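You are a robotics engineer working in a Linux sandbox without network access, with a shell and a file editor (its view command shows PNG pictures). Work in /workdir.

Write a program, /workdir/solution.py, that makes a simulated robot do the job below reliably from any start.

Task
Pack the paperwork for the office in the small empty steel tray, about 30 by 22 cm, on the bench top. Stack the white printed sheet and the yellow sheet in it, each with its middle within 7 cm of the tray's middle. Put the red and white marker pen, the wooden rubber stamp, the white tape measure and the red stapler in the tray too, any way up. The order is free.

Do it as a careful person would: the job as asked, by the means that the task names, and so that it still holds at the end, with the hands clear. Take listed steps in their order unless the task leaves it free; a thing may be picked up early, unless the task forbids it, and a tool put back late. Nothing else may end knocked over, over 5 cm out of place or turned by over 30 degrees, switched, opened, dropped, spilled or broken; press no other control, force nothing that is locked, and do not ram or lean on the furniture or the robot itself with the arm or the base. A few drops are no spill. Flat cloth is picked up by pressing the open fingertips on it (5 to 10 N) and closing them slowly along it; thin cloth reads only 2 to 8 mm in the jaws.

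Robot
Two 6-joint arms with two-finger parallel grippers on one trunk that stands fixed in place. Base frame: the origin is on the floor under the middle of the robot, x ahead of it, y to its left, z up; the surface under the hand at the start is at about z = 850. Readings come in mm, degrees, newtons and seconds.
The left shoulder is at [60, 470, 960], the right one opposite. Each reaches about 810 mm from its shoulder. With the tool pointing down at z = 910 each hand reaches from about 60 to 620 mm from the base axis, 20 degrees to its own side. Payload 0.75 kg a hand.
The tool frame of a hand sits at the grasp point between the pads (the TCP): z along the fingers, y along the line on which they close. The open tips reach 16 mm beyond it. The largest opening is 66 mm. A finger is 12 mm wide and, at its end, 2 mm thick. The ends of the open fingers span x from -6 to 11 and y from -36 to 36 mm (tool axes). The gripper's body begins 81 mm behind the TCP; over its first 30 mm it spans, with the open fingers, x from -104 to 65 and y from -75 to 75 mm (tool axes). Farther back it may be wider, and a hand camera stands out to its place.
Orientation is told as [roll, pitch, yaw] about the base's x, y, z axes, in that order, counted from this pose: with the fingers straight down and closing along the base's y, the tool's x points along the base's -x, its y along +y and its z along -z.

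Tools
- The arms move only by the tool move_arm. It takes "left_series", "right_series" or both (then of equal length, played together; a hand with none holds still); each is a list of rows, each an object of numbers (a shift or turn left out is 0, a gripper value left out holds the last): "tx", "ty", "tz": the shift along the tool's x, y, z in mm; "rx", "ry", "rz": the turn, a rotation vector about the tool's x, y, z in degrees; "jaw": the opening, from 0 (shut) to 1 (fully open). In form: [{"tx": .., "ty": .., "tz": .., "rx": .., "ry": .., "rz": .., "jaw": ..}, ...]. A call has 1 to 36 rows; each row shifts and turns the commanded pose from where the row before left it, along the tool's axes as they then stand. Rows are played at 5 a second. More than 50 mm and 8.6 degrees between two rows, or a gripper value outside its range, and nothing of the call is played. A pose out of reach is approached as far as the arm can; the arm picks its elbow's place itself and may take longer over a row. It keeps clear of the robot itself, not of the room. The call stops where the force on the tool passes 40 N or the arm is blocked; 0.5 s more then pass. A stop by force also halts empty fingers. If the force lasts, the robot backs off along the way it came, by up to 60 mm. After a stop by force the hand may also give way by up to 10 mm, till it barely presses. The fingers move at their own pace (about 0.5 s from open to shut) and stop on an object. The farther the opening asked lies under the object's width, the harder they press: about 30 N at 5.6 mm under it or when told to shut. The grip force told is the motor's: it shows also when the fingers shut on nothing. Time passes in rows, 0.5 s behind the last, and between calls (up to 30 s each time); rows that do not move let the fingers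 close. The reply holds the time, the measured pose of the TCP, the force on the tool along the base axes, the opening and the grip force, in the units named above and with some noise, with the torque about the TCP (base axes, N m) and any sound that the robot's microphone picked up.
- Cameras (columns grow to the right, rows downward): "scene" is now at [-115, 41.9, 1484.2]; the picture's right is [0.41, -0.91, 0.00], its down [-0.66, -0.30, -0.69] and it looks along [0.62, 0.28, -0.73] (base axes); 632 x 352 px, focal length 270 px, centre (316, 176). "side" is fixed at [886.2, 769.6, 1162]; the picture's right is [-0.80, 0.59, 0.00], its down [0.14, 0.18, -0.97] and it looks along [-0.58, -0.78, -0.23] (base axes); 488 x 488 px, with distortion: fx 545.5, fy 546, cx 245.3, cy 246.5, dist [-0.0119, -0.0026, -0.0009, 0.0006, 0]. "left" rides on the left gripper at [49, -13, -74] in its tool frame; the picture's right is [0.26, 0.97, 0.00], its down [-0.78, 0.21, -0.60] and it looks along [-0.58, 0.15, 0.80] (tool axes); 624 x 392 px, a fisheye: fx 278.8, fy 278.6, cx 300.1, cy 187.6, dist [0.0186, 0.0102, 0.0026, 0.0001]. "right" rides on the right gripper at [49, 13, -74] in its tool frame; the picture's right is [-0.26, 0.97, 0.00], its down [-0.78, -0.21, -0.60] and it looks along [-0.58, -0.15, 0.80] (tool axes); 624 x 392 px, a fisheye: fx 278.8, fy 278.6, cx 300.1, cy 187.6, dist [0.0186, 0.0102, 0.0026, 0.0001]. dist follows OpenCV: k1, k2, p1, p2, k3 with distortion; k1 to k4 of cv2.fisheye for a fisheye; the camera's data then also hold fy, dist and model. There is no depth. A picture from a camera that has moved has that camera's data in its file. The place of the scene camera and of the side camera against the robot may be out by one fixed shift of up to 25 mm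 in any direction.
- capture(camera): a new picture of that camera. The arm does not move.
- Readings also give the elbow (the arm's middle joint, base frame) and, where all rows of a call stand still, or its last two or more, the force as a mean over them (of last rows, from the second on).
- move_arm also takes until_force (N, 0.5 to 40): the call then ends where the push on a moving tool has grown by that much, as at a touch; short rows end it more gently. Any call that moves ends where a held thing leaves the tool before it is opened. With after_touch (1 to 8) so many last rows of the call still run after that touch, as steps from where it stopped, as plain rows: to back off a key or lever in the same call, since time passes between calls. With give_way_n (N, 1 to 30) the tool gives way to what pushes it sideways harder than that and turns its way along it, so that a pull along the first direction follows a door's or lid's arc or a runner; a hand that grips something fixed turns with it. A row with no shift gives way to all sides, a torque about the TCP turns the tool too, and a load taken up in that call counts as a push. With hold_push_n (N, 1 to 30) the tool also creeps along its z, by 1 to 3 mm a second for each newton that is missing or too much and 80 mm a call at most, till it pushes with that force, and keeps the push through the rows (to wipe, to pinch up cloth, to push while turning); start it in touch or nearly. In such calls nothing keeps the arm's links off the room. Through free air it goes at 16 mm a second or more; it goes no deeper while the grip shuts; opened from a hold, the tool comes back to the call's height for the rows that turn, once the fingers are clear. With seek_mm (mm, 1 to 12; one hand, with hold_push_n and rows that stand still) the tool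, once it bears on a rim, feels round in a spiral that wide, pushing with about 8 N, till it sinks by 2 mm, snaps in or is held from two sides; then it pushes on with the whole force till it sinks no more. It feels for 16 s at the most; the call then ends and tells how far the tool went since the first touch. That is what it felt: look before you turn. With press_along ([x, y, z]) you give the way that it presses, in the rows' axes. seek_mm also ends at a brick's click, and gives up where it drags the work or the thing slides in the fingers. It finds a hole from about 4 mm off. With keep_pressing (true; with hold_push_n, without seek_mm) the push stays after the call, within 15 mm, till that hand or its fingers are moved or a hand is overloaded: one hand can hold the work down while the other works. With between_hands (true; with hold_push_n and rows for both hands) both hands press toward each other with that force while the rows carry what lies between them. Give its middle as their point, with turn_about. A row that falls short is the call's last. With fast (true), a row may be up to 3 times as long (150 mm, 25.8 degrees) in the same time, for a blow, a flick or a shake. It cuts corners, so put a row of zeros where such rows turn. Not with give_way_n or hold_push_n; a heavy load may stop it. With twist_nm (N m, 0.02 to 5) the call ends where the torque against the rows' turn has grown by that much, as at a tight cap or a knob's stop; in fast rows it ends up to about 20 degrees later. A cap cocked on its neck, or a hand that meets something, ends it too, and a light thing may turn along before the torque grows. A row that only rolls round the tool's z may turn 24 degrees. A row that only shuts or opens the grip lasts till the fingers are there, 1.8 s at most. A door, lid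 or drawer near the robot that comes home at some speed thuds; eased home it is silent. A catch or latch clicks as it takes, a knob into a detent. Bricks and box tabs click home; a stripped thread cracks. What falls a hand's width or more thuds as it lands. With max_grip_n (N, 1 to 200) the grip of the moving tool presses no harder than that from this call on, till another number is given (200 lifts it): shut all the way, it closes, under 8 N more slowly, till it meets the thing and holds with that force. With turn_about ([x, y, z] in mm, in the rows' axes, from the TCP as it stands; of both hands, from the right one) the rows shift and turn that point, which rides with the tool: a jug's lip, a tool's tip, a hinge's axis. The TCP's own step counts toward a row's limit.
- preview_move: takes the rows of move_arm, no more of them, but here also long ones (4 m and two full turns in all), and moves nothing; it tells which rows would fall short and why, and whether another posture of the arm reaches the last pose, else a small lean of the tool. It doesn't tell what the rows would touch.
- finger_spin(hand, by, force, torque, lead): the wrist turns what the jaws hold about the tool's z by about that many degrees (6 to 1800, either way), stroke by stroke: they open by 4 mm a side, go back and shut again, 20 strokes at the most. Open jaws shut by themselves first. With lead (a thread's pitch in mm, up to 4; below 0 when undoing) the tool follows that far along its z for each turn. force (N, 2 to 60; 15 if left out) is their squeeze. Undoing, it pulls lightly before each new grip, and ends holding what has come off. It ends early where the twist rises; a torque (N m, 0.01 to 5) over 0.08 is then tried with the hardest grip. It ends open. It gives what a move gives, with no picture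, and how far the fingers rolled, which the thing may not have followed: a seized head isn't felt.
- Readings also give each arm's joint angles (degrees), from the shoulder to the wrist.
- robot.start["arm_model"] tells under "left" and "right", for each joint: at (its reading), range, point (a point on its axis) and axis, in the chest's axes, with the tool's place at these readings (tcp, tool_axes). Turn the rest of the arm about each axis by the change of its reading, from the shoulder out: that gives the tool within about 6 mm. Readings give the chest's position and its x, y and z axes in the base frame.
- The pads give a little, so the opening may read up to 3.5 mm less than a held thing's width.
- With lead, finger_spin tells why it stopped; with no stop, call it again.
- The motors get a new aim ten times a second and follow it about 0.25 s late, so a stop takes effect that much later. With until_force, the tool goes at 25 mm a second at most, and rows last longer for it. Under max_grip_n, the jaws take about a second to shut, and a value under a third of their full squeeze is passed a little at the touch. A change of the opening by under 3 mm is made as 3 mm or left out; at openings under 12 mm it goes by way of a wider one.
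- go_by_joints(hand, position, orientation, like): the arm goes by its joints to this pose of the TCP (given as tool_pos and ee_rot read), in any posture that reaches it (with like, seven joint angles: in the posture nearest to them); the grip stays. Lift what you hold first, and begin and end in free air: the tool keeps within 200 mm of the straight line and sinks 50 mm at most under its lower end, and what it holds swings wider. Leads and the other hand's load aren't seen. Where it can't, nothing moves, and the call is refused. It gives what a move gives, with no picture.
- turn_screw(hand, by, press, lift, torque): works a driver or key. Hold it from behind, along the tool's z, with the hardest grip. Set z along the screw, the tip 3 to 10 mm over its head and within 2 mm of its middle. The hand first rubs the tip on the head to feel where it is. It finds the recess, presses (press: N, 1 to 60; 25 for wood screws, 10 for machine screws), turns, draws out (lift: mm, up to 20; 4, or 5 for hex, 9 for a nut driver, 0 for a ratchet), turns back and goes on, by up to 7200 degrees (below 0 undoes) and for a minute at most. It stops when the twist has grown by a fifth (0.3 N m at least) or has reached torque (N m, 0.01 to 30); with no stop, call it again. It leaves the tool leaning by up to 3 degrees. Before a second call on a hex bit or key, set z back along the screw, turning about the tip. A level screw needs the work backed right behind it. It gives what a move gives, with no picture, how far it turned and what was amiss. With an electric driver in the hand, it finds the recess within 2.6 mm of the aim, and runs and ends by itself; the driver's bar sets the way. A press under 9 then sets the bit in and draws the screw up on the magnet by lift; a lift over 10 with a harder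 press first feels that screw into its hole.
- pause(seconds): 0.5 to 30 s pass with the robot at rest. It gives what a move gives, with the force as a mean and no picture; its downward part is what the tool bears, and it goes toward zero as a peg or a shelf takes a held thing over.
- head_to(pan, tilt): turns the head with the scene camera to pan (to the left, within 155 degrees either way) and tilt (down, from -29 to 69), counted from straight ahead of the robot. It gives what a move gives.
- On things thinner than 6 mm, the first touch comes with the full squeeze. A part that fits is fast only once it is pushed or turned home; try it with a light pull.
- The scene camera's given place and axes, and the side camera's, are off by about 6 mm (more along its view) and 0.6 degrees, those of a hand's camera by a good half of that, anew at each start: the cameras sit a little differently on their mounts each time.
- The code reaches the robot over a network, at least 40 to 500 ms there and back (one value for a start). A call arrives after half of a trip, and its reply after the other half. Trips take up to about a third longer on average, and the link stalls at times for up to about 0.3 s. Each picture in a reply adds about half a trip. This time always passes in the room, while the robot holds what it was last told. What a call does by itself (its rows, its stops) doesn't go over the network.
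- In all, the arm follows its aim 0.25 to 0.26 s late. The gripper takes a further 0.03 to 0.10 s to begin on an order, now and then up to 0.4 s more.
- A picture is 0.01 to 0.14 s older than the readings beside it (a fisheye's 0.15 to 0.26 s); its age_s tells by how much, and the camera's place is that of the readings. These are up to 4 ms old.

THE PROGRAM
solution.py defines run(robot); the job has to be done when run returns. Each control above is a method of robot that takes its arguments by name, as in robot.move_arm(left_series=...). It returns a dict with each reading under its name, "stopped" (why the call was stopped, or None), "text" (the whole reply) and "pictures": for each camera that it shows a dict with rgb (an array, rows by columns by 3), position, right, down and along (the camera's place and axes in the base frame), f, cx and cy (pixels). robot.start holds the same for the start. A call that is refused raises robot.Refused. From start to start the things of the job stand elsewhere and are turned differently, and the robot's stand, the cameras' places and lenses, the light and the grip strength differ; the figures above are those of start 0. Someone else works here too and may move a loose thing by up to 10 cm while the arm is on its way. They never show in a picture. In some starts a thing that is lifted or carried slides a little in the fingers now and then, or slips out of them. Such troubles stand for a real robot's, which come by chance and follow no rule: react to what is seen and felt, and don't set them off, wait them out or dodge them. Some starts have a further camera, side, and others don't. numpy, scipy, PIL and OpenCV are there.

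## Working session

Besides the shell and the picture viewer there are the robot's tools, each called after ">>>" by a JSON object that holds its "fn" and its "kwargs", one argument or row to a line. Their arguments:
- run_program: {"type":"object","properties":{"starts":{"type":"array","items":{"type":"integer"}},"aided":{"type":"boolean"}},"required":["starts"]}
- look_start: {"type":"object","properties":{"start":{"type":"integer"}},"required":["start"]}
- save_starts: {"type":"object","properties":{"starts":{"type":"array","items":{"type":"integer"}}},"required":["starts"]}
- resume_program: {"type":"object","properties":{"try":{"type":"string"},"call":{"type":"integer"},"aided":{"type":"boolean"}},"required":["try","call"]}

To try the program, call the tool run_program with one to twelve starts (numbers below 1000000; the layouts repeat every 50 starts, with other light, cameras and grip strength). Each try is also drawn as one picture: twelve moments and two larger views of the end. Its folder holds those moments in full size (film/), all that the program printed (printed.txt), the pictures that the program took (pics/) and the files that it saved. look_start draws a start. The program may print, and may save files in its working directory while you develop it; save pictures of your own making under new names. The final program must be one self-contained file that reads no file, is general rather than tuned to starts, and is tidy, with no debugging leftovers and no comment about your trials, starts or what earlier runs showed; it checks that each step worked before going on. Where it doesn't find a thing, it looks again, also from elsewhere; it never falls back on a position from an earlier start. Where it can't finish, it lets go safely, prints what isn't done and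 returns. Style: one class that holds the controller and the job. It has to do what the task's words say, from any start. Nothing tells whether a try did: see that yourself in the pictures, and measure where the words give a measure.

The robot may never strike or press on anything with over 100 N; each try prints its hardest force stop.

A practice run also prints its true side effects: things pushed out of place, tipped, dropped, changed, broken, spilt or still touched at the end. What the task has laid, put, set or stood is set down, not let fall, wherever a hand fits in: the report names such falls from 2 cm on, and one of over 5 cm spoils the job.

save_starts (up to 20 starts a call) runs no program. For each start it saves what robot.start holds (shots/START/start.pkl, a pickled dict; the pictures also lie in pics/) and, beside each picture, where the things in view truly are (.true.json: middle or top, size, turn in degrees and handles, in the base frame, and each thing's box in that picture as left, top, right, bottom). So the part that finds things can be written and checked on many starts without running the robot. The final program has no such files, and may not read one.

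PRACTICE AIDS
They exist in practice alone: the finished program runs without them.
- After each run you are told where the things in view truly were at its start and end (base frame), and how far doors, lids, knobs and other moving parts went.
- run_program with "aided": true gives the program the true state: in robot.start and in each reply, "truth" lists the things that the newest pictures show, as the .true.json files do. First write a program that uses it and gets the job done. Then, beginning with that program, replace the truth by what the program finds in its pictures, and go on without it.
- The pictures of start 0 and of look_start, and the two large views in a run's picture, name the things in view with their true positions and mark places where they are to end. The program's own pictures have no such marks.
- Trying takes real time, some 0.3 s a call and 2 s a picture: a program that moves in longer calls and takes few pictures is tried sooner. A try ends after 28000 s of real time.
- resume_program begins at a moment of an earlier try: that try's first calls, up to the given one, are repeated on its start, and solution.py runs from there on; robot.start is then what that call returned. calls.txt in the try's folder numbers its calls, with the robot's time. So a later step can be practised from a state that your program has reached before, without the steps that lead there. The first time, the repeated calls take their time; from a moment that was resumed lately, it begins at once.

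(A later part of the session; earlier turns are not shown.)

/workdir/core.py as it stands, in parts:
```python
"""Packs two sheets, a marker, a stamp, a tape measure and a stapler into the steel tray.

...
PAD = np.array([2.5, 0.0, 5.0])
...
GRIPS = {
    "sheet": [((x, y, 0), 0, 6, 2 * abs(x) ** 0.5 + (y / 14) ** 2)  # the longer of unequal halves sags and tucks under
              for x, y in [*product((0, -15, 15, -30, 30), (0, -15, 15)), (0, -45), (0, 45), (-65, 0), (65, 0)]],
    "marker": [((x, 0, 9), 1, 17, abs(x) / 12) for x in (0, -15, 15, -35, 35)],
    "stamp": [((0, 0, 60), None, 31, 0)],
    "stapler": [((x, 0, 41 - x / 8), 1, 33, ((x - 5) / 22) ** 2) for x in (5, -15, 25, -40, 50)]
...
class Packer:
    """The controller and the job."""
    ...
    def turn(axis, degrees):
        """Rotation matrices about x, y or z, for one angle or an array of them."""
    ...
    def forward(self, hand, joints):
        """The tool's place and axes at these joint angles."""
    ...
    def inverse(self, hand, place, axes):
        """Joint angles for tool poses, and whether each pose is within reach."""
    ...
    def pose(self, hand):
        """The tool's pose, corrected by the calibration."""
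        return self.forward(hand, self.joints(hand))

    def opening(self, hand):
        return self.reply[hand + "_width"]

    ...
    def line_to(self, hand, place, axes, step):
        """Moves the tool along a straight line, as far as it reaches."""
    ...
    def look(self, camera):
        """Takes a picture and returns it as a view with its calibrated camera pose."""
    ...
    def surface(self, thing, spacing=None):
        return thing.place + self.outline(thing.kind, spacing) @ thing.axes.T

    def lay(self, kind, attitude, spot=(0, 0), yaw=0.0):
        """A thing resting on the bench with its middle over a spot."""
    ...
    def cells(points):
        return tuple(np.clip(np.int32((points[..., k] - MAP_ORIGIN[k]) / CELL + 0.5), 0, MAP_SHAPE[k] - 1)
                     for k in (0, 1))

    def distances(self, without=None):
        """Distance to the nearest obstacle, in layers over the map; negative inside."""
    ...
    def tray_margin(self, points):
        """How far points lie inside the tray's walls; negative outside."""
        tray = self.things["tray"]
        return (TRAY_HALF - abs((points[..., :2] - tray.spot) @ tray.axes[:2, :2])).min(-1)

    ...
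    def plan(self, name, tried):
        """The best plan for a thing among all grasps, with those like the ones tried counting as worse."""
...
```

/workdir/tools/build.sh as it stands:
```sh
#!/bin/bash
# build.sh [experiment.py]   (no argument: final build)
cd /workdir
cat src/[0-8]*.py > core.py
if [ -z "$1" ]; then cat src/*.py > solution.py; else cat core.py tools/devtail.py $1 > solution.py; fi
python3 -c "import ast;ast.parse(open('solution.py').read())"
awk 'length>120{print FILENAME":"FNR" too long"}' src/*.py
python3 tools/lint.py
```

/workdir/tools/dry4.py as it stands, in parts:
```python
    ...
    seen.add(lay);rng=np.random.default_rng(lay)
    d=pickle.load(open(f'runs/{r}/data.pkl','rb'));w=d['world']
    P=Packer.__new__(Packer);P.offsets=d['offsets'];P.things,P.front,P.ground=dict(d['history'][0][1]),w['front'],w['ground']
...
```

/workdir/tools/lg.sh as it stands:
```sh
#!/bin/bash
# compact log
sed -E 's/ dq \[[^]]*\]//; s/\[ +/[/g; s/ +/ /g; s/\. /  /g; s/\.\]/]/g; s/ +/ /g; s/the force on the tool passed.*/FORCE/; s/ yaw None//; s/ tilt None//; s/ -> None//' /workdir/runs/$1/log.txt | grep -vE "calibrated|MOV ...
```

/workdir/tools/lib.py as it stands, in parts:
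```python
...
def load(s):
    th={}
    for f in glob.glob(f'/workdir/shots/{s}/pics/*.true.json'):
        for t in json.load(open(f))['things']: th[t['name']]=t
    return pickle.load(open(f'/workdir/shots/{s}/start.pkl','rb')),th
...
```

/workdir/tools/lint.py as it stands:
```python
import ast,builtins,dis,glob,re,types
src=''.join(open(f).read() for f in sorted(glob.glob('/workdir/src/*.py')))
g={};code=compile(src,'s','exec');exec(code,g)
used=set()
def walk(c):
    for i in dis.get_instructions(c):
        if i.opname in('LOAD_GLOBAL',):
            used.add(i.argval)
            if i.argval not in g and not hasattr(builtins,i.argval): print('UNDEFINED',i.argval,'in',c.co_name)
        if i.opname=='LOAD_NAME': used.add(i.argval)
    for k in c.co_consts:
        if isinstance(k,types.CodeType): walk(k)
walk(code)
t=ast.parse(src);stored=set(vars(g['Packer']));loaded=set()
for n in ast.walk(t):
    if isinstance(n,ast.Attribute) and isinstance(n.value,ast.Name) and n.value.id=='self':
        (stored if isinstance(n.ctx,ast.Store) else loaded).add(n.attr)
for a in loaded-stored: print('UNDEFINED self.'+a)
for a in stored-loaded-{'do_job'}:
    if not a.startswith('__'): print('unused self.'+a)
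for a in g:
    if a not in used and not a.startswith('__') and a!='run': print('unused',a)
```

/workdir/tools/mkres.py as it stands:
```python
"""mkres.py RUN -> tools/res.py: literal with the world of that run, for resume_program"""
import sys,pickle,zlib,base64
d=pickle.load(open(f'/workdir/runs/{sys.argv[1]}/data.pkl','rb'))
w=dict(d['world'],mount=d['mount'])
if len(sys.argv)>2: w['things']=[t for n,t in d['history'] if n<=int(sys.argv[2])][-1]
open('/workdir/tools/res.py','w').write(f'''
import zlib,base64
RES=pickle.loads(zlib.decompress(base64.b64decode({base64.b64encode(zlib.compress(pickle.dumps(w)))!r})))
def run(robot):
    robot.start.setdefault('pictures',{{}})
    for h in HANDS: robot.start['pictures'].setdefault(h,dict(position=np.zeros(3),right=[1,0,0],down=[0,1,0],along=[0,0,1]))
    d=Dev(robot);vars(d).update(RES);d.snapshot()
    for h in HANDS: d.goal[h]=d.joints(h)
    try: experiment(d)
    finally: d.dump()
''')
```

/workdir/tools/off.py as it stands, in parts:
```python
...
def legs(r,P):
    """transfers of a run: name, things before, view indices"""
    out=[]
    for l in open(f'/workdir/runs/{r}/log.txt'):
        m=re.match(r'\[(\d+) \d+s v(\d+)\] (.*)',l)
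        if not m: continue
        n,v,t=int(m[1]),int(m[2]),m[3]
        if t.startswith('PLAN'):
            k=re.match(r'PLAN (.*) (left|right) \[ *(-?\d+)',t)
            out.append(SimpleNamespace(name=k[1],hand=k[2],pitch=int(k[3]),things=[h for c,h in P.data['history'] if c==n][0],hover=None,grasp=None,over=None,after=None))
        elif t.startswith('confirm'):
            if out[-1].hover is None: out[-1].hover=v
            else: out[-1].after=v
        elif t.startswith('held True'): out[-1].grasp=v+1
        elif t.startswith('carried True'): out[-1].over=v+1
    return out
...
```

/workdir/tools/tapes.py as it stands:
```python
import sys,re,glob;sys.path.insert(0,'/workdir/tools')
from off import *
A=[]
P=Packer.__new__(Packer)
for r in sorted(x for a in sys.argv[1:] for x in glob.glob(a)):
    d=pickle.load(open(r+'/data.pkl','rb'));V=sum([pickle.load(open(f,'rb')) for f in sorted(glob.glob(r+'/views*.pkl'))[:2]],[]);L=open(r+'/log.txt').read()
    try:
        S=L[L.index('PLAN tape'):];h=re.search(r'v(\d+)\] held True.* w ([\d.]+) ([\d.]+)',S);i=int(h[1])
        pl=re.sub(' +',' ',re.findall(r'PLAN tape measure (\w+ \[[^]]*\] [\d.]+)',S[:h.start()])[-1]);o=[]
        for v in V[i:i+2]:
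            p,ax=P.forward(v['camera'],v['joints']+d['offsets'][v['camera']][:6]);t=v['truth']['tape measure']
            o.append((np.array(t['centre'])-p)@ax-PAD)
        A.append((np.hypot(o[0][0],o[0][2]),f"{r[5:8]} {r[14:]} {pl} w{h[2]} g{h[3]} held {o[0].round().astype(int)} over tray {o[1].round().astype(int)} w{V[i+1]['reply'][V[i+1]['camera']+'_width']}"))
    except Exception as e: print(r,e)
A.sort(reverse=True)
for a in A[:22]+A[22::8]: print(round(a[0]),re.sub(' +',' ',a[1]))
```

```bash
cd /workdir && cat > tools/deep.py <<'E'
import sys,re; sys.path.insert(0,'tools')
from off import *
import core
cv2.setNumThreads(1)
for r in sys.argv[1:]:
    d=pickle.load(open(f'runs/{r}/data.pkl','rb'));w=d['world']
    P=Packer.__new__(Packer);P.offsets=d['offsets'];P.things,P.front,P.ground=dict(d['history'][2][1]),w['front'],w['ground']
    V=sum([pickle.load(open(f,'rb')) for f in sorted(glob.glob(f'runs/{r}/views*.pkl'))[:2]],[]);L=open(f'runs/{r}/log.txt').read()
    S=L[L.index('PLAN tape'):];h=re.search(r'v(\d+)\] held True.* w ([\d.]+) ([\d.]+)',S);v=V[int(h[1])]
    p,ax=P.forward(v['camera'],v['joints']+d['offsets'][v['camera']][:6]);t=v['truth']['tape measure']
    R=P.turn('z',t['yaw']);print(r,t['centre'],t['yaw'],'pad in tape',((p+ax@PAD-np.r_[t['centre'][:2],850])@R).round(),'tip',((p+ax@(2.5,0,16)-np.r_[t['centre'][:2],850])@R).round())
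    for pt in [(0,0,33),(0,0,42),(0,0,53),(-16,0,48),(16,0,48),(16,0,36),(-16,0,36)]:
        core.GRIPS['tape measure']=[(pt,1,34,0)]
        p=P.plan('tape measure',[])
        print('   ',pt,None if p is None else (p.hand,p.lean,round(p.cost,1),p.in_tray,P.inverse(p.hand,p.place,p.axes)[0].round()))
E
python3 tools/deep.py 047_start180 040_start105 045_start122 047_start134 047_start136 | sed 's/np.float64//; s/array//g'; python3 tools/tapes.py 'runs/04[0-7]*' 2>&1 | grep -v "substring\|No such" | head -20 | cut -c1-140
```

```text
047_start180 [756.0, 231.0, 886.0] -153.0 pad in tape [ 0.  2. 56.] tip [-9.  4. 51.]
    (0, 0, 33) ('left', ([-50, -16, -20]), (47.7), True, ([ 26.,  65.,  28., -37.,  46.,  70.]))
    (0, 0, 42) ('left', ([-60, -16, -20]), (15.3), True, ([ 28.,  62.,  38., -57.,  41.,  89.]))
    (0, 0, 53) ('left', ([-60, -16, -20]), (12.1), True, ([ 28.,  62.,  37., -56.,  42.,  88.]))
    (-16, 0, 48) ('left', ([-50, -24, -20]), (15.3), True, ([ 23.,  62.,  33., -33.,  38.,  73.]))
    (16, 0, 48) ('left', ([-55, -16, -20]), (12.3), True, ([ 28.,  60.,  39., -49.,  43.,  82.]))
    (16, 0, 36) ('left', ([-55, -16, -20]), (42.1), True, ([ 28.,  61.,  39., -50.,  42.,  84.]))
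    (-16, 0, 36) ('left', ([-50, -24, -20]), (50.3), True, ([ 23.,  63.,  34., -35.,  37.,  74.]))
040_start105 [751.0, 217.0, 884.0] 12.0 pad in tape [ 2. -2. 58.] tip [12. -4. 53.]
    (0, 0, 33) None
    (0, 0, 42) ('left', ([-50,  -8, -20]), (26.1), True, ([ 26.,  64.,  28., -31.,  45.,  52.]))
    (0, 0, 53) ('left', ([-60,  -8, -20]), (11.0), True, ([ 28.,  59.,  43., -53.,  35.,  74.]))
    (-16, 0, 48) ('left', ([-50, -16, -10]), (12.3), True, ([ 28.,  60.,  35., -38.,  45.,  72.]))
    (16, 0, 48) ('left', ([-60,  -8, -20]), (21.7), True, ([ 26.,  62.,  36., -49.,  35.,  68.]))
    (16, 0, 36) ('left', ([-55,  -8, -20]), (53.0), True, ([ 26.,  66.,  28., -37.,  40.,  57.]))
    (-16, 0, 36) ('left', ([30, 32,  0]), (41.7), True, ([  23.,   60.,   34.,   -9.,   44., -115.]))
045_start122 [714.0, 268.0, 886.0] 107.0 pad in tape [-8.  3. 54.] tip [-15.   1.  46.]
    (0, 0, 33) ('left', ([-10,  32, -10]), (40.0), True, ([ 16.,  53.,  44.,   9.,  51., -90.]))
    (0, 0, 42) ('left', ([ 30, -24,  10]), (11.1), True, ([12., 54., 43., 25., 53., 96.]))
    (0, 0, 53) ('left', ([-40,  16,  20]), (8.7), True, ([ 10.,  54.,  43.,  34.,  54., -78.]))
    (-16, 0, 48) ('left', ([-25,  24,  10]), (10.5), True, ([ 16.,  56.,  35.,  15.,  58., -74.]))
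    (16, 0, 48) ('left', ([-25,  24,  10]), (8.8), True, ([ 12.,  53.,  41.,  18.,  56., -79.]))
    (16, 0, 36) ('left', ([35, -8, 20]), (19.2), True, ([  9.,  64.,  24.,  29.,  70., 112.]))
    (-16, 0, 36) ('left', ([-30,  16,  20]), (21.8), True, ([ 15.,  60.,  30.,  18.,  61., -64.]))
047_start134 [696.0, 251.0, 883.0] -153.0 pad in tape [-2. -4. 38.] tip [-10.  -3.  30.]
    (0, 0, 33) ('left', ([-40,   0, -20]), (7.0), True, ([ 27.,  56.,  41., -34.,  59.,  61.]))
    (0, 0, 42) ('left', ([-45,   0, -20]), (6.0), True, ([ 28.,  53.,  47., -41.,  55.,  67.]))
    (0, 0, 53) ('left', ([ 40,   0, -20]), (5.3), True, ([  27.,   55.,   40.,  -34.,   61., -120.]))
    (-16, 0, 48) ('left', ([-45,  -8, -10]), (6.0), True, ([ 27.,  56.,  41., -41.,  58.,  77.]))
    (16, 0, 48) ('left', ([-50,   0, -10]), (5.0), True, ([ 32.,  57.,  40., -49.,  65.,  79.]))
    (16, 0, 36) ('left', ([-40,   0, -20]), (6.8), True, ([ 29.,  54.,  44., -35.,  59.,  63.]))
    (-16, 0, 36) ('left', ([-55,   0, -10]), (7.2), True, ([ 30.,  60.,  39., -55.,  62.,  81.]))
047_start136 [709.0, 262.0, 886.0] -7.0 pad in tape [ 3.  6. 52.] tip [ 9.  3. 43.]
    (0, 0, 33) ('left', ([-30, -32,   0]), (39.4), True, ([10., 54., 47., 35., 50., -5.]))
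    (0, 0, 42) ('left', ([-30, -24,   0]), (8.9), True, ([12., 53., 44., 23., 52.,  2.]))
    (0, 0, 53) ('left', ([-35, -16,   0]), (5.7), True, ([15., 49., 50., 13., 45.,  6.]))
    (-16, 0, 48) ('left', ([-25, -24,   0]), (8.7), True, ([12., 53., 42., 23., 59.,  2.]))
    (16, 0, 48) ('left', ([-35, -16,   0]), (7.2), True, ([15., 54., 41., 12., 49.,  7.]))
    (16, 0, 36) ('left', ([-35, -16,  10]), (9.8), True, ([17., 53., 44.,  2., 44., 23.]))
    (-16, 0, 36) ('left', ([-30, -32, -10]), (26.5), True, ([  8.,  54.,  45.,  39.,  58., -15.]))
72 043 115 left [-35 16 0] 4.76 w32.6 g23.7 held [36 2 62] over tray [7 3 4] w31.7
26 043 106 left [5 0 0] 2.3 w31.5 g32.6 held [19 5 19] over tray [23 2 18] w31.5
25 040 104 left [-15 0 0] 4.68 w32.0 g32.0 held [-10 3 23] over tray [-8 3 22] w32.0
25 045 121 left [-20 16 0] 7.95 w35.7 g27.6 held [ 9 -7 23] over tray [10 -6 25] w33.9
24 041 106 left [5 0 0] 2.19 w31.5 g32.4 held [18 5 16] over tray [20 2 17] w31.5
24 040 105 left [-60 -8 -20] 11.98 w33.5 g21.8 held [22 5 9] over tray [20 3 13] w31.6
21 046 128 left [-40 0 0] 5.29 w31.7 g32.0 held [15 -2 15] over tray [16 -3 14] w31.7
20 045 122 left [-40 16 20] 9.72 w32.9 g32.2 held [18 -1 9] over tray [18 -1 8] w32.9
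19 041 112 left [-20 8 0] 4.56 w33.1 g32.4 held [ 7 1 18] over tray [ 7 2 19] w32.9
19 047 180 left [-60 -16 -20] 13.24 w32.2 g24.8 held [16 8 9] over tray [-30 -78 215] w65.9
18 041 111 left [35 0 0] 4.13 w31.6 g32.6 held [ 7 4 17] over tray [ 7 4 18] w31.6
18 045 119 left [15 0 0] 2.32 w31.6 g30.5 held [ 1 -6 18] over tray [ 0 -4 16] w31.6
18 047 135 left [15 0 0] 2.24 w31.7 g28.5 held [ 4 -1 17] over tray [ 4 -2 19] w31.7
17 047 136 left [-35 -16 0] 6.68 w33.1 g25.4 held [12 -1 12] over tray [13 -1 14] w32.8
13 046 131 left [10 0 0] 0.89 w31.7 g31.9 held [-11 -12 8] over tray [-11 -7 8] w31.7
13 046 125 left [0 0 0] 0.0 w31.4 g32.5 held [ 7 0 11] over tray [ 7 -1 12] w31.4
13 045 120 left [0 0 0] 0.78 w31.6 g32.1 held [ 8 -5 10] over tray [ 3 -4 10] w31.6
13 047 137 left [0 0 0] 0.0 w31.9 g31.3 held [ 7 3 11] over tray [ 7 1 11] w31.9
12 045 123 left [0 0 0] 0.0 w31.6 g32.0 held [-6 1 10] over tray [-5 2 10] w31.6
12 045 117 left [0 0 0] 0.0 w31.6 g30.1 held [ 3 2 11] over tray [ 3 1 34] w31.6
```

```bash
cd /workdir && cat > exp/x8.py <<'E'
def experiment(d):
    h='left'
    def show(tag):
        F=d.reply[h+'_contact_force'];d.look(h);T=d.truth;t=T['tape measure'];p,ax=d.pose(h)
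        print(tag,d.reply['t'],p.round(),'F',F,'w',d.opening(h),d.reply[h+'_grip_force'],t['centre'],t['yaw'],t['tilt'],'in hand',((np.array(t['centre'])-p)@ax-PAD).round(),T.get('rebound hammer',{}).get('yaw'))
    show('before')
    place,axes=d.pose(h);end=np.array([709.8,247,1036])
    for s in (0.2,0.3,0.4,0.5,0.6,0.75,1):
        d.line_to(h,place+s*(end-place),axes,14);show('up')
E
python3 tools/mkres.py 047_start180 126; tools/build.sh "tools/res.py exp/x8.py"; python3 - <<'E'
import pickle,re
for r,ns in (('047_start180',(123,124,125,126,127)),('038_start80',(123,124))):
    d=pickle.load(open(f'/workdir/runs/{r}/data.pkl','rb'))
    for m in d['moves']:
        if m[0] in ns: print(r,m[0],m[2],'cmd',m[3].round(1),'q',m[5].round(1), re.findall(r'(?i)(sound.*|heard.*)',m[-1])[:1])
E
for r in 036_start85 040_start100; do tools/lg.sh $r 150 | grep -B5 -m1 "lifted False\|delivered False" | grep "PLAN\|held\|False"; done
```

```text
047_start180 123 12 cmd [ 22.9  45.   38.7 -40.7  48.6  71.8] q [ 25.2  59.3  38.9 -49.4  45.6  84.7] []
047_start180 124 12 cmd [ 22.9  45.   38.7 -40.7  48.6  71.8] q [ 25.1  58.8  40.  -48.7  45.6  83.4] []
047_start180 125 5 cmd [ 26.3  63.5  30.9 -51.   47.6  87.4] q [ 26.3  63.3  31.1 -51.   47.4  87.6] []
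047_start180 126 10 cmd [ 28.8  54.7  46.4 -57.7  45.   97.6] q [ 28.5  56.4  46.5 -58.   44.9  97.8] []
047_start180 127 12 cmd [ 26.3  40.1  47.8 -47.3  50.6  81.7] q [ 27.   42.6  49.9 -50.   49.4  85.2] []
038_start80 123 12 cmd [ 26.9  41.3  45.8 -48.3  52.8  82.7] q [ 29.1  55.9  46.8 -56.2  47.6  95.7] []
038_start80 124 12 cmd [ 26.9  41.3  45.8 -48.3  52.8  82.7] q [ 27.6  45.5  48.5 -51.5  50.1  87.4] []
[102 217s v34] PLAN tape measure left [15 0 0] 1.51 True [458 184] -13 2s
[111 235s v36] held True left at [603.6 242.9 906.1] err [-0.7 1.4 -2 ] [-0 -0.1 0.1] F [21.6, -6.6, 0.6] w 31.7 20.6
 !! call 112 move_arm {'stopped': 'stopped in row 6 (left hand): the held thing left the tool; the commanded pose is now the measured one'}
[112 237s v36] lifted False left at [584.5 249.2 970.3] err [0 0 0] [0 0 0] F [-17.3, 5.9, -6.5] w 0.0 15.7
[102 239s v34] PLAN tape measure left [15 0 0] 1.81 True [463 237] 361 3s
[111 261s v36] held True left at [593.2 240.8 889.1] err [-1.2 -0.9 -8.1] [0.1 0.4 -0.2] F [-1.3, 0.1, 3.4] w 31.5 28.3
 !! call 112 move_arm {'stopped': 'stopped in row 9 (left hand): the held thing left the tool; the commanded pose is now the measured one'}
[112 265s v36] lifted False left at [569.2 249.9 976.5] err [0 0 0] [0 0 0] F [-2.2, 1.4, 0.0] w 0.0 22.4
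```

>>> {"fn": "resume_program", "kwargs": {
  "try": "047_start180",
  "call": 126,
  "aided": true
}}

```text
start 180: the program ran to its end; ended at 305 s after 15 calls; force stops 2, the hardest at 40 N; side effects: tape measure was dropped, not set down; tape measure was let fall 8 cm into its place; picture: runs/048_start180/film.png
truly, at the start (base frame, mm): cube test sheet middle [410.0, -90.0, 850.0], its own corners [[493.0, 8.0, 850.0], [345.0, 21.0, 850.0], [327.0, -188.0, 850.0], [475.0, -201.0, 850.0]], 100% lying open; sample tray middle [440.0, 150.0, 872.0], turned 0.0 degrees; delivery note middle [410.0, 390.0, 850.0], its own corners [[471.0, 503.0, 850.0], [324.0, 485.0, 850.0], [349.0, 277.0, 850.0], [496.0, 295.0, 850.0]], 100% lying open; marker pen middle [616.0, -259.0, 859.0], turned -95.0 degrees; rubber stamp middle [336.0, -343.0, 889.0], turned -113.0 degrees; stapler middle [659.0, -45.0, 866.0], turned 168.0 degrees; tape measure middle [753.0, 235.0, 883.0], turned -139.0 degrees; rebound hammer plunger middle [700.0, 268.0, 875.0], slid to -0.0 (shut 0.0, open 60.0); mould oil pot middle [730.0, 130.0, 872.0], turned -90.0 degrees; rebound hammer middle [700.0, 420.0, 877.0], turned -90.0 degrees; stapler arm middle [658.0, -45.0, 891.0], turned to -0.0 degrees (shut 0.0, open 9.0)
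truly, at the end (base frame, mm): cube test sheet middle [442.0, 131.0, 856.0], its own corners [[542.0, 66.0, 854.0], [529.0, 214.0, 854.0], [340.0, 195.0, 854.0], [356.0, 48.0, 854.0]], 93% lying open; sample tray middle [440.0, 150.0, 872.0], turned 0.0 degrees; delivery note middle [439.0, 148.0, 859.0], its own corners [[538.0, 81.0, 854.0], [526.0, 228.0, 854.0], [341.0, 216.0, 854.0], [352.0, 68.0, 855.0]], 91% lying open; marker pen middle [616.0, -259.0, 859.0], turned -95.0 degrees; rubber stamp middle [336.0, -343.0, 889.0], turned -113.0 degrees; stapler middle [659.0, -45.0, 866.0], turned 168.0 degrees; tape measure middle [735.0, 195.0, 866.0], turned -100.0 degrees; rebound hammer plunger middle [699.0, 267.0, 875.0], slid to -0.0 (shut 0.0, open 60.0); ultrasonic pulse tester sliding probe middle [870.0, 245.0, 914.0], slid to 0.0 (shut 0.0, open 46.0); mould oil pot middle [728.0, 121.0, 872.0], turned -91.0 degrees; rebound hammer middle [700.0, 420.0, 877.0], turned -90.0 degrees; ultrasonic pulse tester pulse button middle [941.0, 275.0, 985.0], slid to -0.0 (shut 0.0, open 4.0); probe thermometer middle [340.0, -670.0, 860.0], turned -90.0 degrees; cover meter middle [450.0, -731.0, 893.0], turned -90.0 degrees; stapler arm middle [658.0, -45.0, 891.0], turned to -0.0 degrees (shut 0.0, open 9.0); mould of fresh concrete middle [640.0, -550.0, 906.0], turned -90.0 degrees
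truly, parts that move: rebound hammer plunger slides from 0 (shut) to 60 (open) mm: -0 at the start, -0 to -0 on the way, -0 at the end; stapler arm turns from 0 (shut) to 9 (open) degrees: -0 at the start, -0 to -0 on the way, -0 at the end; bench scale tare button slides from 0 (shut) to 2 (open) mm: -0 at the start, -0 to -0 on the way, -0 at the end; ultrasonic pulse tester sliding probe slides from 0 (shut) to 46 (open) mm: 0 at the start, 0 to 0 on the way, 0 at the end; ultrasonic pulse tester power switch turns from 0 (shut) to 60 (open) degrees: 0 at the start, 0 to 0 on the way, 0 at the end; ultrasonic pulse tester pulse button slides from 0 (shut) to 4 (open) mm: -0 at the start, -0 to -0 on the way, -0 at the end; cube height gauge jaw slides from 0 (shut) to 80 (open) mm: 0.3 at the start, 0.3 to 0.3 on the way, 0.3 at the end; tag printer lid turns from 0 (shut) to 85 (open) degrees: -0 at the start, -0 to -0 on the way, -0 at the end
before 289.3 [726. 218. 912.] F [29.2, -14.2, -5.8] w 31.7 23.0 [730.0, 219.0, 887.0] -154.0 15 in hand [16.  6. 10.] -90.0
up 291.5 [720. 221. 932.] F [26.5, -14.8, -9.0] w 31.7 22.8 [723.0, 223.0, 907.0] -155.0 15 in hand [17.  7. 10.] -90.0
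up 293.4 [718. 224. 945.] F [26.0, -13.4, -8.9] w 31.7 23.5 [721.0, 225.0, 920.0] -155.0 15 in hand [16.  6. 10.] -90.0
up 295.4 [716. 227. 957.] F [28.1, -15.3, -8.2] w 31.7 23.1 [719.0, 228.0, 933.0] -155.0 15 in hand [16.  6.  9.] -90.0
up 297.3 [714. 230. 968.] F [25.2, -13.9, -7.4] w 31.7 23.1 [717.0, 231.0, 944.0] -155.0 15 in hand [16.  6.  9.] -90.0
up 299.8 [712. 232. 991.] F [-15.9, 8.9, -3.1] w 0.0 19.6 [735.0, 195.0, 866.0] -100.0 90 in hand [110.  -7.  66.] -90.0
up 301.9 [714. 239. 995.] F [8.4, -5.6, -5.8] w 0.0 19.6 [735.0, 195.0, 866.0] -100.0 90 in hand [116. -13.  65.] -90.0
up 304.3 [ 710.  247. 1025.] F [11.4, -5.8, -5.8] w 0.0 19.4 [735.0, 195.0, 866.0] -100.0 90 in hand [143. -13.  81.] -90.0
```

```bash
cd /workdir && nproc; cat tools/dry4.py; for r in 036_start85 040_start100; do tools/lg.sh $r 150 | grep -A12 -m1 "delivered False" | cut -c1-150; done
```

```text
2
"""plans for solids that have been moved by 50-100 mm"""
import sys; sys.path.insert(0,'tools')
from off import *
cv2.setNumThreads(1)
seen=set()
for r in sys.argv[1:]:
    r=os.path.basename(r);lay=int(r[9:])%50
    if lay in seen: continue
    seen.add(lay);rng=np.random.default_rng(lay)
    d=pickle.load(open(f'runs/{r}/data.pkl','rb'));w=d['world']
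    P=Packer.__new__(Packer);P.offsets=d['offsets'];P.things,P.front,P.ground=dict(d['history'][0][1]),w['front'],w['ground']
    for n in ITEMS:
        t=P.things[n];F=P.distances(without=n)[0].copy()
        others=[P.things[s] for s in SHEETS if s!=n and not P.packed(s)]
        k=0
        for _ in range(60):
            a=rng.uniform(0,7);m=P.lay(t.kind,t.attitude,t.spot+rng.uniform(60,100)*np.array([np.cos(a),np.sin(a)]),t.yaw+rng.uniform(-20,20))
            S=P.surface(m,8)
            if F[P.cells(S)].min()<3 or P.tray_margin(S).max()>-3 or m.spot[0]<P.front+20: continue
            P.things[n]=m;p=P.plan(n,[]);k+=1
            print(r,n,m.spot.round(),round(m.yaw),'NONE' if p is None else f'{p.hand} {p.lean} w{p.width} c{p.cost:.1f} {p.in_tray}',flush=True)
            if k==3: break
        P.things[n]=t
        for leg in range(3):
            p=P.plan(n,[])
            if p is None: print(r,n,'BASE NONE');break
            P.things[n]=P.lay(t.kind,t.attitude,p.end_spot,p.end_yaw)
            if p.in_tray: break
[112 237s v36] delivered False left at [584.5 249.2 970.3] err [0 0 0] [0 0 0] F [-17.3, 5.9, -6.5] w 0.0 15.7
[123 258s v39] spot tape measure True [597 241] yaw 107 att 0 score 0.65 | truth d [-2 8] z 883.0 yaw 104.0 tilt 1
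[123 258s v39] PLAN tape measure left [-10 0 0] 1.23 True [458 184] -16 3s
[127 272s v40] confirm tape measure True [596 240] yaw 103 att 0 score 0.65 | truth d [-4 6] z 883.0 yaw 104.0 tilt 1 shift [-1.5 -1.5] [-2 0]
[129 275s v40] down True left at [596.5 238.1 899.5] err [0.9 0.2 1.2] [0 -0.2 -0.1] F [33.4, -11.2, 1.3] w 65.9 0.0
[131 279s v40] held True left at [593.8 238.7 900.1] err [-1.8 0.8 1.7] [0 -0.1 -0.3] F [-9.8, 4.5, -2.5] w 31.7 20.4
[132 281s v40] lifted True left at [571.1 249.4 984.7] err [0 0 0] [0 0 0] F [-0.1, 0.6, -12.2] w 31.7 20.0
[136 288s v41] down True left at [457.6 180.1 905.6] err [0 -2.6 4.3] [-0.6 -0.5 -0 ] F [7.7, -5.2, 12.3] w 31.7 20.3
[140 293s v42] confirm tape measure True [458 180] yaw 93 att 0 score 0.57 | truth d [-2 5] z 888.0 yaw 92.0 tilt 1 shift [0 -4.5] [0 -4]
[140 293s v42] PLAN marker right [30 0 0] 2.79 True [290 155] 9 2s
[145 306s v43] confirm marker True [493 -108] yaw 276 att 0 score 0.77 | truth d [1 6] z 859.0 yaw -84.0 tilt 0 shift [0 -1.5] [0 -2]
[147 309s v43] down True right at [493.1 -126.5 865.8] err [-2.1 0.6 -2.5] [0.2 0.1 0.1] F [1.1, 1.0, 5.5] w 47.0 0.1
[150 312s v44] held True right at [492.6 -126.6 864.9] err [-2.6 0.4 -3.5] [0.2 0.2 0.4] F [-11.7, -6.3, 3.7] w 15.7 20.9
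[112 265s v36] delivered False left at [569.2 249.9 976.5] err [0 0 0] [0 0 0] F [-2.2, 1.4, 0.0] w 0.0 22.4
[123 289s v39] spot tape measure True [577 248] yaw 270 att 0 score 0.64 | truth d [3 -4] z 883.0 yaw -91.0 tilt 1
[123 289s v39] PLAN tape measure left [35 16 0] 8.68 True [463 223] 374 3s
[127 309s v40] confirm tape measure True [577 248] yaw 267 att 0 score 0.44 | truth d [3 -4] z 883.0 yaw -91.0 tilt 1 shift [0 0] [0 -2]
[129 313s v40] down True left at [577.1 253.2 900.1] err [-1.1 0.4 -6.4] [0.2 0.7 0 ] F [32.0, -4.8, 0.5] w 65.9 0.2
[131 316s v40] held True left at [577.5 252.6 902.9] err [-0.7 -0.3 -3.6] [-0.2 0.2 -0.2] F [4.7, 0.9, -0.5] w 32.1 29.5
[132 319s v40] lifted True left at [553.4 262.2 981 ] err [0 0 0] [0 0 0] F [7.8, -2.6, -10.1] w 32.1 28.5
[136 327s v41] down True left at [462.4 228.2 909.4] err [-0.7 -0.1 -0.1] [-0.1 -0.2 -0 ] F [3.0, -0.2, 3.1] w 32.1 29.2
 >> call 137 MOVED delivery note [402.0, 200.0, 868.0] -> [411.0, 202.0, 871.0]
[140 333s v42] confirm tape measure True [459 222] yaw 287 att 0 score 0.48 | truth d [2 -4] z 888.0 yaw -72.0 tilt 0 shift [-4.5 -1.5] [-4 -2]
[140 333s v42] PLAN marker right [-30 0 0] 2.25 True [309 169] 133 2s
[145 347s v43] confirm marker True [538 -191] yaw 317 att 0 score 0.79 | truth d [1 -5] z 859.0 yaw -43.0 tilt 0 shift [0 0] [0 0]
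[147 351s v43] down True right at [526.5 -181.2 869.7] err [-0.4 -0.7 -1.2] [0.1 0.2 0.1] F [3.5, 4.9, 5.7] w 46.9 0.0
```

```bash
cd /workdir && cat > tools/dry5.py <<'E'
"""plans for a tape that has toppled"""
import sys; sys.path.insert(0,'tools')
from off import *
cv2.setNumThreads(1)
seen=set()
for r in sys.argv[1:]:
    r=os.path.basename(r);lay=int(r[9:])%50
    if lay in seen: continue
    seen.add(lay);rng=np.random.default_rng(lay)
    d=pickle.load(open(f'runs/{r}/data.pkl','rb'));w=d['world']
    P=Packer.__new__(Packer);P.offsets=d['offsets'];P.things,P.front,P.ground=dict(d['history'][0][1]),w['front'],w['ground']
    n='tape measure';t=P.things[n];F=P.distances(without=n)[0].copy();p=P.plan(n,[]);o=f'{lay:2} {t.spot.round()} tilt {np.degrees(np.arcsin(p.axes[2,1])):3.0f} |';k=0
    for _ in range(100):
        s=rng.choice([0,180]);yaw=t.yaw+s+rng.uniform(-45,45)
        m=P.lay(t.kind,(90,0),t.spot,yaw);m=P.lay(t.kind,(90,0),t.spot+(-18,3)+m.axes[:2,2]*rng.uniform(25,60),yaw)
        S=P.surface(m,8)
        if F[P.cells(S)].min()<1 or P.tray_margin(S).max()>-3: continue
        P.things[n]=m;p=P.plan(n,[]);k+=1
        o+=' NONE' if p is None else f' {p.hand[0]}{p.cost:3.0f}'
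        if k==6: break
    print(o,flush=True)
E
(timeout 550 python3 tools/dry5.py runs/04[0135]_* > /tmp/a.txt &  timeout 550 python3 tools/dry5.py runs/04[67]_* runs/038_start1[12]* > /tmp/b.txt; wait); sort -t'[' -k2 -n /tmp/a.txt /tmp/b.txt
```

```text
 3 [486. 333.] tilt   0 | l 35 NONE NONE l 52 NONE NONE
17 [522. 241.] tilt   0 | l 54 l 41 l 32 l 35 l 57 l 33
26 [522. 337.] tilt   0 | l 37 l 37 l 36 l 33 l 38 l 32
31 [528. 373.] tilt   0 | l 35 l 32 l 35 l 32 l 35 l 38
 7 [534. 354.] tilt   0 | l 38 l 32 l 58 l 33 l 35 NONE
29 [538. 298.] tilt   0 | l 37 l 36 l 40 l 35 NONE l 35
24 [541. 357.] tilt   0 | l 32 l 35 l 46 NONE l 32 NONE
33 [547. 324.] tilt   0 | NONE l 36 l 35 l 38 l 46 l 35
 1 [548. 367.] tilt   0 | NONE l 35 l 38 l 42 l 32 l 32
25 [550. 226.] tilt   0 | l 42 l 54 l 32 l 57 NONE l 35
32 [560. 377.] tilt   0 | l 32 l 58 l 35 l 32 l 46 NONE
 8 [561. 285.] tilt   0 | l 33 NONE l 35 l 33 NONE l 35
13 [563. 213.] tilt   0 | NONE NONE NONE l 32 NONE l 35
37 [565. 260.] tilt   0 | l 32 l 41 NONE l 35 l 51 l 35
 6 [572. 368.] tilt   0 | l 35 l 33 l 32 l 32 l 35 l 35
 4 [576. 190.] tilt   0 | NONE NONE NONE NONE NONE NONE
20 [587. 315.] tilt   0 | l 37 l 38 l 32 l 55 l 35 l 44
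18 [590. 214.] tilt   0 | NONE NONE NONE NONE NONE NONE
19 [591. 262.] tilt   0 | NONE NONE NONE NONE NONE NONE
28 [591.  79.] tilt   0 | NONE NONE NONE NONE NONE NONE
 0 [594. 238.] tilt   0 | NONE NONE NONE NONE NONE NONE
11 [594. 192.] tilt   0 | NONE NONE NONE NONE NONE NONE
23 [595. 425.] tilt   0 | l 41 l 32 l 35 l 35 l 35 NONE
 9 [601. 224.] tilt   0 | NONE l 48 NONE NONE NONE l 51
 2 [602. 204.] tilt   0 | NONE NONE NONE NONE NONE NONE
35 [607. 238.] tilt   0 |
27 [610. 269.] tilt   8 | l 33 NONE l 32 NONE l 35 l 55
16 [618. 379.] tilt   0 | NONE NONE l 34 l 33 l 32 l 35
10 [632. 351.] tilt   0 | l 57 l 35 l 35 l 33 NONE l 39
12 [638. 244.] tilt   8 | NONE NONE NONE NONE NONE NONE
21 [640. 188.] tilt  16 | NONE NONE NONE NONE NONE NONE
15 [679. 179.] tilt   8 | l 34 NONE NONE NONE NONE NONE
34 [697. 255.] tilt   0 | NONE NONE NONE NONE NONE NONE
14 [711. 306.] tilt   0 | NONE NONE NONE NONE NONE NONE
22 [711. 260.] tilt  16 | NONE NONE NONE NONE NONE NONE
36 [711. 266.] tilt -16 | NONE NONE NONE
 5 [752. 213.] tilt  -8 |
30 [756. 231.] tilt -16 | NONE NONE NONE NONE NONE NONE
```

```bash
cd /workdir; cat exp/x5.py exp/x4.py | head -70; cat exp/faults.py | head -60; ls -d runs/* | tr '\n' ' ' | sed 's/runs\///g; s/start//g'
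```

```text
18:020: tumbling by dragging the top edge fails (tape just slides). Next: slide jaws on from the round end
19:021: slide-on from the round end with 20 deg lean (tips leading) HOLDS the flat tape (65.2). Implemented as slide_on()
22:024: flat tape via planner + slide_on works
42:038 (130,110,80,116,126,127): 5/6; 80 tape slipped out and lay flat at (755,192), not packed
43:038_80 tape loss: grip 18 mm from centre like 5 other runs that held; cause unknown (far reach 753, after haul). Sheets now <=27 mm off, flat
def experiment(d):
    h='left'
    def tray(): return np.array(d.truth['sample tray']['centre'])
    d.look('scene')
    plan=d.plan('tape measure',[]);print(plan.place.round(),d.pose(h)[0].round(),d.forward(h,plan.route[0])[0].round())
    d.trim[h]=np.array([0,-1.5,-0.3,0,0,0])
    def mk(rise,pace):
        ends=((plan.place, plan.axes), (plan.end_place, plan.end_axes))
        start, end = (d.raised(h, place, axes, rise, limit) - axes[:, 2] * HAND_LENGTH for (place, axes), limit in zip(ends, (EASY_REACH, FULL_REACH)))
        shares = np.r_[0, d.ease(np.linalg.norm(end - start) / pace)]
        axes = d.turn("z", shares * 0) @ plan.axes
        places = start + shares[:, None] * (end - start) + axes[..., 2] * HAND_LENGTH
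        return d.inverse(h, places, axes)[0]
    plan.route=mk(102,26);d.lift(plan);d.anchor(h)
    for rise,pace in ((102,26),(94,26),(86,26),(86,10),(80,10),(80,26),(74,10),(68,10),(74,26),(62,10),(68,26)):
        d.lower_to(h,plan.place+(0,0,3),plan.axes,99)
        t0=tray()
        plan.route=mk(rise,pace);ok=d.lift(plan);z0=d.pose(h)[0][2]
        ok2=d.pass_along(h,plan.route[1:]);z1=d.pose(h)[0][2];d.look('scene')
        print(rise,pace,ok,ok2,'lift err',round(z0-d.forward(h,plan.route[0])[0][2]),'end err',round(z1-d.forward(h,plan.route[-1])[0][2]),round(d.pose(h)[0][2]-z1),'tray',tray()-t0,'tape z',d.truth['tape measure']['centre'][2])
        d.turn_back(plan)
        if np.linalg.norm(tray()[:2]-(440,200))>25: break
def experiment(d):
    d.front=300
    d.things['tray']=d.lay('tray',(0,0),(440,149),0)
    for n in SHEETS: d.things[n]=d.lay('sheet',(0,0),(440,149),0)
    for h in HANDS: d.set_opening(h,66)
    d.take_stock()
    d.pack('tape measure')
    d.travel('left',PARKED);d.look('scene')
FAULTS=[((669,-159),{'drop stamp':0.4,'drop marker':0.5}),
((573,-107),{'drop white sheet':0.45,'drop stapler':0.3}),
((604,-5),{'drop yellow sheet':0.25,'drop tape measure':0.3}),
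((670,-168),{'tray white sheet':(50,-30),'drop stapler':0.55,'drop stamp':0.6}),
((594,-118),{'shift white sheet':(70,20),'shift stapler':(55,0),'drop tape measure':0.2}),
((641,0),{'drop yellow sheet':0.6,'shift marker':(45,0),'shift tape measure':(0,28)})]
002_1 003_11 003_5 003_7 004_7 005_1 005_2 006_0 006_10 006_11 006_12 006_13 006_3 006_4 006_5 006_6 006_7 006_8 006_9 007_3 008_1 008_4 008_5 009_5 010_1 010_4 010_5 010_9 011_9 012_0 012_10 012_11 012_12 012_13 012_14 012_15 012_2 012_3 012_6 012_7 012_8 013_10 013_14 013_2 013_3 013_6 013_8 014_11 014_12 014_16 014_17 014_18 014_19 015_11 015_12 015_16 015_17 015_18 015_19 016_20 016_21 016_22 016_23 016_24 016_25 017_0 018_16 019_16 020_16 021_16 022_19 023_16 023_18 023_19 024_16 025_26 025_27 025_28 025_29 025_30 025_31 026_32 026_33 026_34 026_35 026_36 026_37 027_50 027_51 027_54 027_55 027_57 027_59 028_52 028_53 028_56 028_58 028_60 028_63 029_58 029_61 029_62 029_64 029_65 029_67 030_62 031_62 032_67 033_62 033_66 033_68 033_69 033_70 033_71 034_72 034_73 034_74 034_75 034_76 034_77 035_78 035_79 035_80 035_81 035_82 035_83 036_80 036_82 036_84 036_85 036_86 036_87 037_110 037_130 037_76 037_77 037_82 037_83 038_110 038_116 038_126 038_127 038_130 038_80 039_130 040_100 040_101 040_102 040_103 040_104 040_105 041_106 041_107 041_108 041_109 041_111 041_112 042_106 043_106 043_113 043_114 043_115 043_117 043_118 044_117 045_117 045_119 045_120 045_121 045_122 045_123 046_124 046_125 046_128 046_129 046_131 046_132 047_133 047_134 047_135 047_136 047_137 047_180 048_180 
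```

```bash
cd /workdir && cp -r src exp/src_047 && sed -n '/def lay/,/def grid\|def colours/p' src/30_find.py | head -60; cat tools/off.py | head -30
```

```text
    def lay(self, kind, attitude, spot=(0, 0), yaw=0.0):
        """A thing resting on the bench with its middle over a spot."""
        axes = self.turn("y", attitude[1]) @ self.turn("x", attitude[0])
        points = self.outline(kind) @ axes.T
        foot = np.r_[(points.min(0) + points.max(0))[:2] / 2, min(points[:, 2].min(), 0)]
        parts = [(colour, points @ axes.T - foot) for colour, points in self.shape(kind)]
        radius = np.linalg.norm((points - foot)[:, :2], axis=1).max()
        return SimpleNamespace(
            kind=kind, attitude=attitude, spot=np.array(spot, float), yaw=yaw, parts=parts, score=0.0,
            place=np.r_[spot, BENCH] - self.turn("z", yaw) @ foot, axes=self.turn("z", yaw) @ axes,
            level=max(parts[0][1][:, 2].mean(), parts[0][1][:, 2].max() - 8), radius=radius, halo=max(6, radius / 10))

    def patterns(self, thing, yaws, eye, cell):
        """How a thing looks from an eye at each yaw, as part numbers drawn on the plane at the thing's level."""
        outlines, depths = [], []
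        for _, points in thing.parts:
            rays = points @ self.turn("z", -yaws) - eye
            outlines.append((eye + rays * (thing.level - eye[2]) / np.minimum(rays[..., 2:], -30))[..., :2] / cell)
            depths.append(np.linalg.norm(rays.mean(1), axis=1))
        half = int(max(abs(outline).max() for outline in outlines) + thing.halo / cell) + 1
        drawings = np.zeros((len(yaws), 2 * half + 1, 2 * half + 1), np.uint8)
        for n, drawing in enumerate(drawings):
            for k in np.argsort([-depth[n] for depth in depths]):
                hull = cv2.convexHull(np.int32(16 * (outlines[k][n, :, ::-1] + half)))
                cv2.fillConvexPoly(drawing, hull, 1 + int(k), shift=4)
        return half, drawings

    @staticmethod
    def coloured(thing, drawings, colour):
        return np.array([False] + [part[0] == colour for part in thing.parts])[drawings]

    @staticmethod
    def contrast(image, mask, clear, halo):
        """For each shift of a mask, how clearly it stands out from its halo (up to 1); and how much is in sight."""
        reach = 2 * round(halo) + 1
        ring = (cv2.dilate(np.uint8(mask), np.ones((reach, reach))) > mask) & clear
        inside = mask & clear
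        if not ring.any() or not inside.any():
            return 0.0, 0.0
        kernel, image = np.float32(inside / inside.sum() - ring / ring.sum()) / 2, np.float32(image) / 255
        step, mean, square = (cv2.matchTemplate(values, weights, cv2.TM_CCORR)
                              for values, weights in ((image, kernel), (image, abs(kernel)), (image ** 2, abs(kernel))))
        return step / np.sqrt(square - mean ** 2 + 0.01), min(ring.sum(), inside.sum())

    def share_in_sight(self, view, thing):
        pixels = self.project(view, self.surface(thing, 20)[None])
        return self.sample(view.clear, pixels).mean()

    def fit(self, thing, views, yaws, search, cell, leash=np.inf):
        """The thing shifted and turned so that it matches the views best; a shift by the leash costs a full score."""
        yaws, steps = thing.yaw + np.array(yaws, float), round(search / cell)
        scores, weights = np.zeros((len(yaws), 2 * steps + 1, 2 * steps + 1)), np.full(len(yaws), 150 / cell ** 2)
        for view in views:
            half, drawings = self.patterns(thing, yaws, view.place - np.r_[thing.spot, BENCH], cell)
            cells = (np.moveaxis(np.indices([2 * (half + steps) + 1] * 2), 0, -1) - half - steps) * cell + thing.spot
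            pixels = self.project(view, np.insert(cells, 2, BENCH + thing.level, axis=2))
            clear = self.sample(view.clear, pixels)
            for colour in dict(thing.parts):
                image = self.sample(self.colours(view)[colour], pixels) * clear
                for n, mask in enumerate(self.coloured(thing, drawings, colour)):
"""offline: a Packer fed with saved views"""
import sys,pickle,os,importlib,time
sys.path.insert(0,'/workdir');sys.path.insert(0,'/workdir/tools')
os.system('cd /workdir; cat src/[0-8]*.py > core.tmp$$; mv core.tmp$$ core.py')
from lib import *
import core
from core import *
def off(run):
    d=pickle.load(open(f'/workdir/runs/{run}/data.pkl','rb'))
    if 'views' not in d:
        import glob
        d['views']=sum([pickle.load(open(f,'rb')) for f in sorted(glob.glob(f'/workdir/runs/{run}/views*.pkl'))],[])
    P=Packer.__new__(Packer);P.offsets=d['offsets'];P.mount=d['mount'];P.note=lambda *a:None;P.data=d
    V=[SimpleNamespace(**v) for v in d['views']]
    for v in V: v.clear=P.clear_pixels(v,v.reply.get(v.camera+'_width'))
    return P,V
SETS=['006_start0','005_start1','005_start2']+[f'006_start{i}' for i in range(3,14)]
def virt(P,v,c,half=60,n=300,up=(0,0,1)):
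    """pinhole crop aimed at c; returns image and projector"""
    c=np.array(c,float);z=c-v.place;D=np.linalg.norm(z);z/=D
    up=np.array(up,float)
    if abs(z@up)>0.98: up=np.array([1,0,0.])
    x=np.cross(z,up);x/=np.linalg.norm(x);y=np.cross(z,x)
    g=(np.arange(n)+.5-n/2)*2*half/n
    pts=c+g[None,:,None]*x+g[:,None,None]*y
    im=cv2.remap(v.rgb,P.project(v,pts),None,cv2.INTER_CUBIC)
    def pr(p):
        q=np.asarray(p,float)-v.place;s=D/(q@z)
        return np.stack([q@x*s,q@y*s],-1)*n/2/half+n/2-.5
    return im,pr
```

```bash
cd /workdir && ls && wc -l src/*.py && diff -rq src exp/src_047; cat tools/build.sh
```

```text
core.py
exp
pics
runs
shots
solution.py
src
start0
tools
view
  112 src/00_head.py
  206 src/10_motion.py
  182 src/20_camera.py
  175 src/30_find.py
   86 src/40_map.py
  154 src/50_plan.py
  108 src/55_track.py
  180 src/60_job.py
    4 src/90_run.py
 1207 total
#!/bin/bash
# build.sh [experiment.py]   (no argument: final build)
cd /workdir
cat src/[0-8]*.py > core.py
if [ -z "$1" ]; then cat src/*.py > solution.py; else cat core.py tools/devtail.py $1 > solution.py; fi
python3 -c "import ast;ast.parse(open('solution.py').read())"
awk 'length>120{print FILENAME":"FNR" too long"}' src/*.py
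python3 tools/lint.py
```

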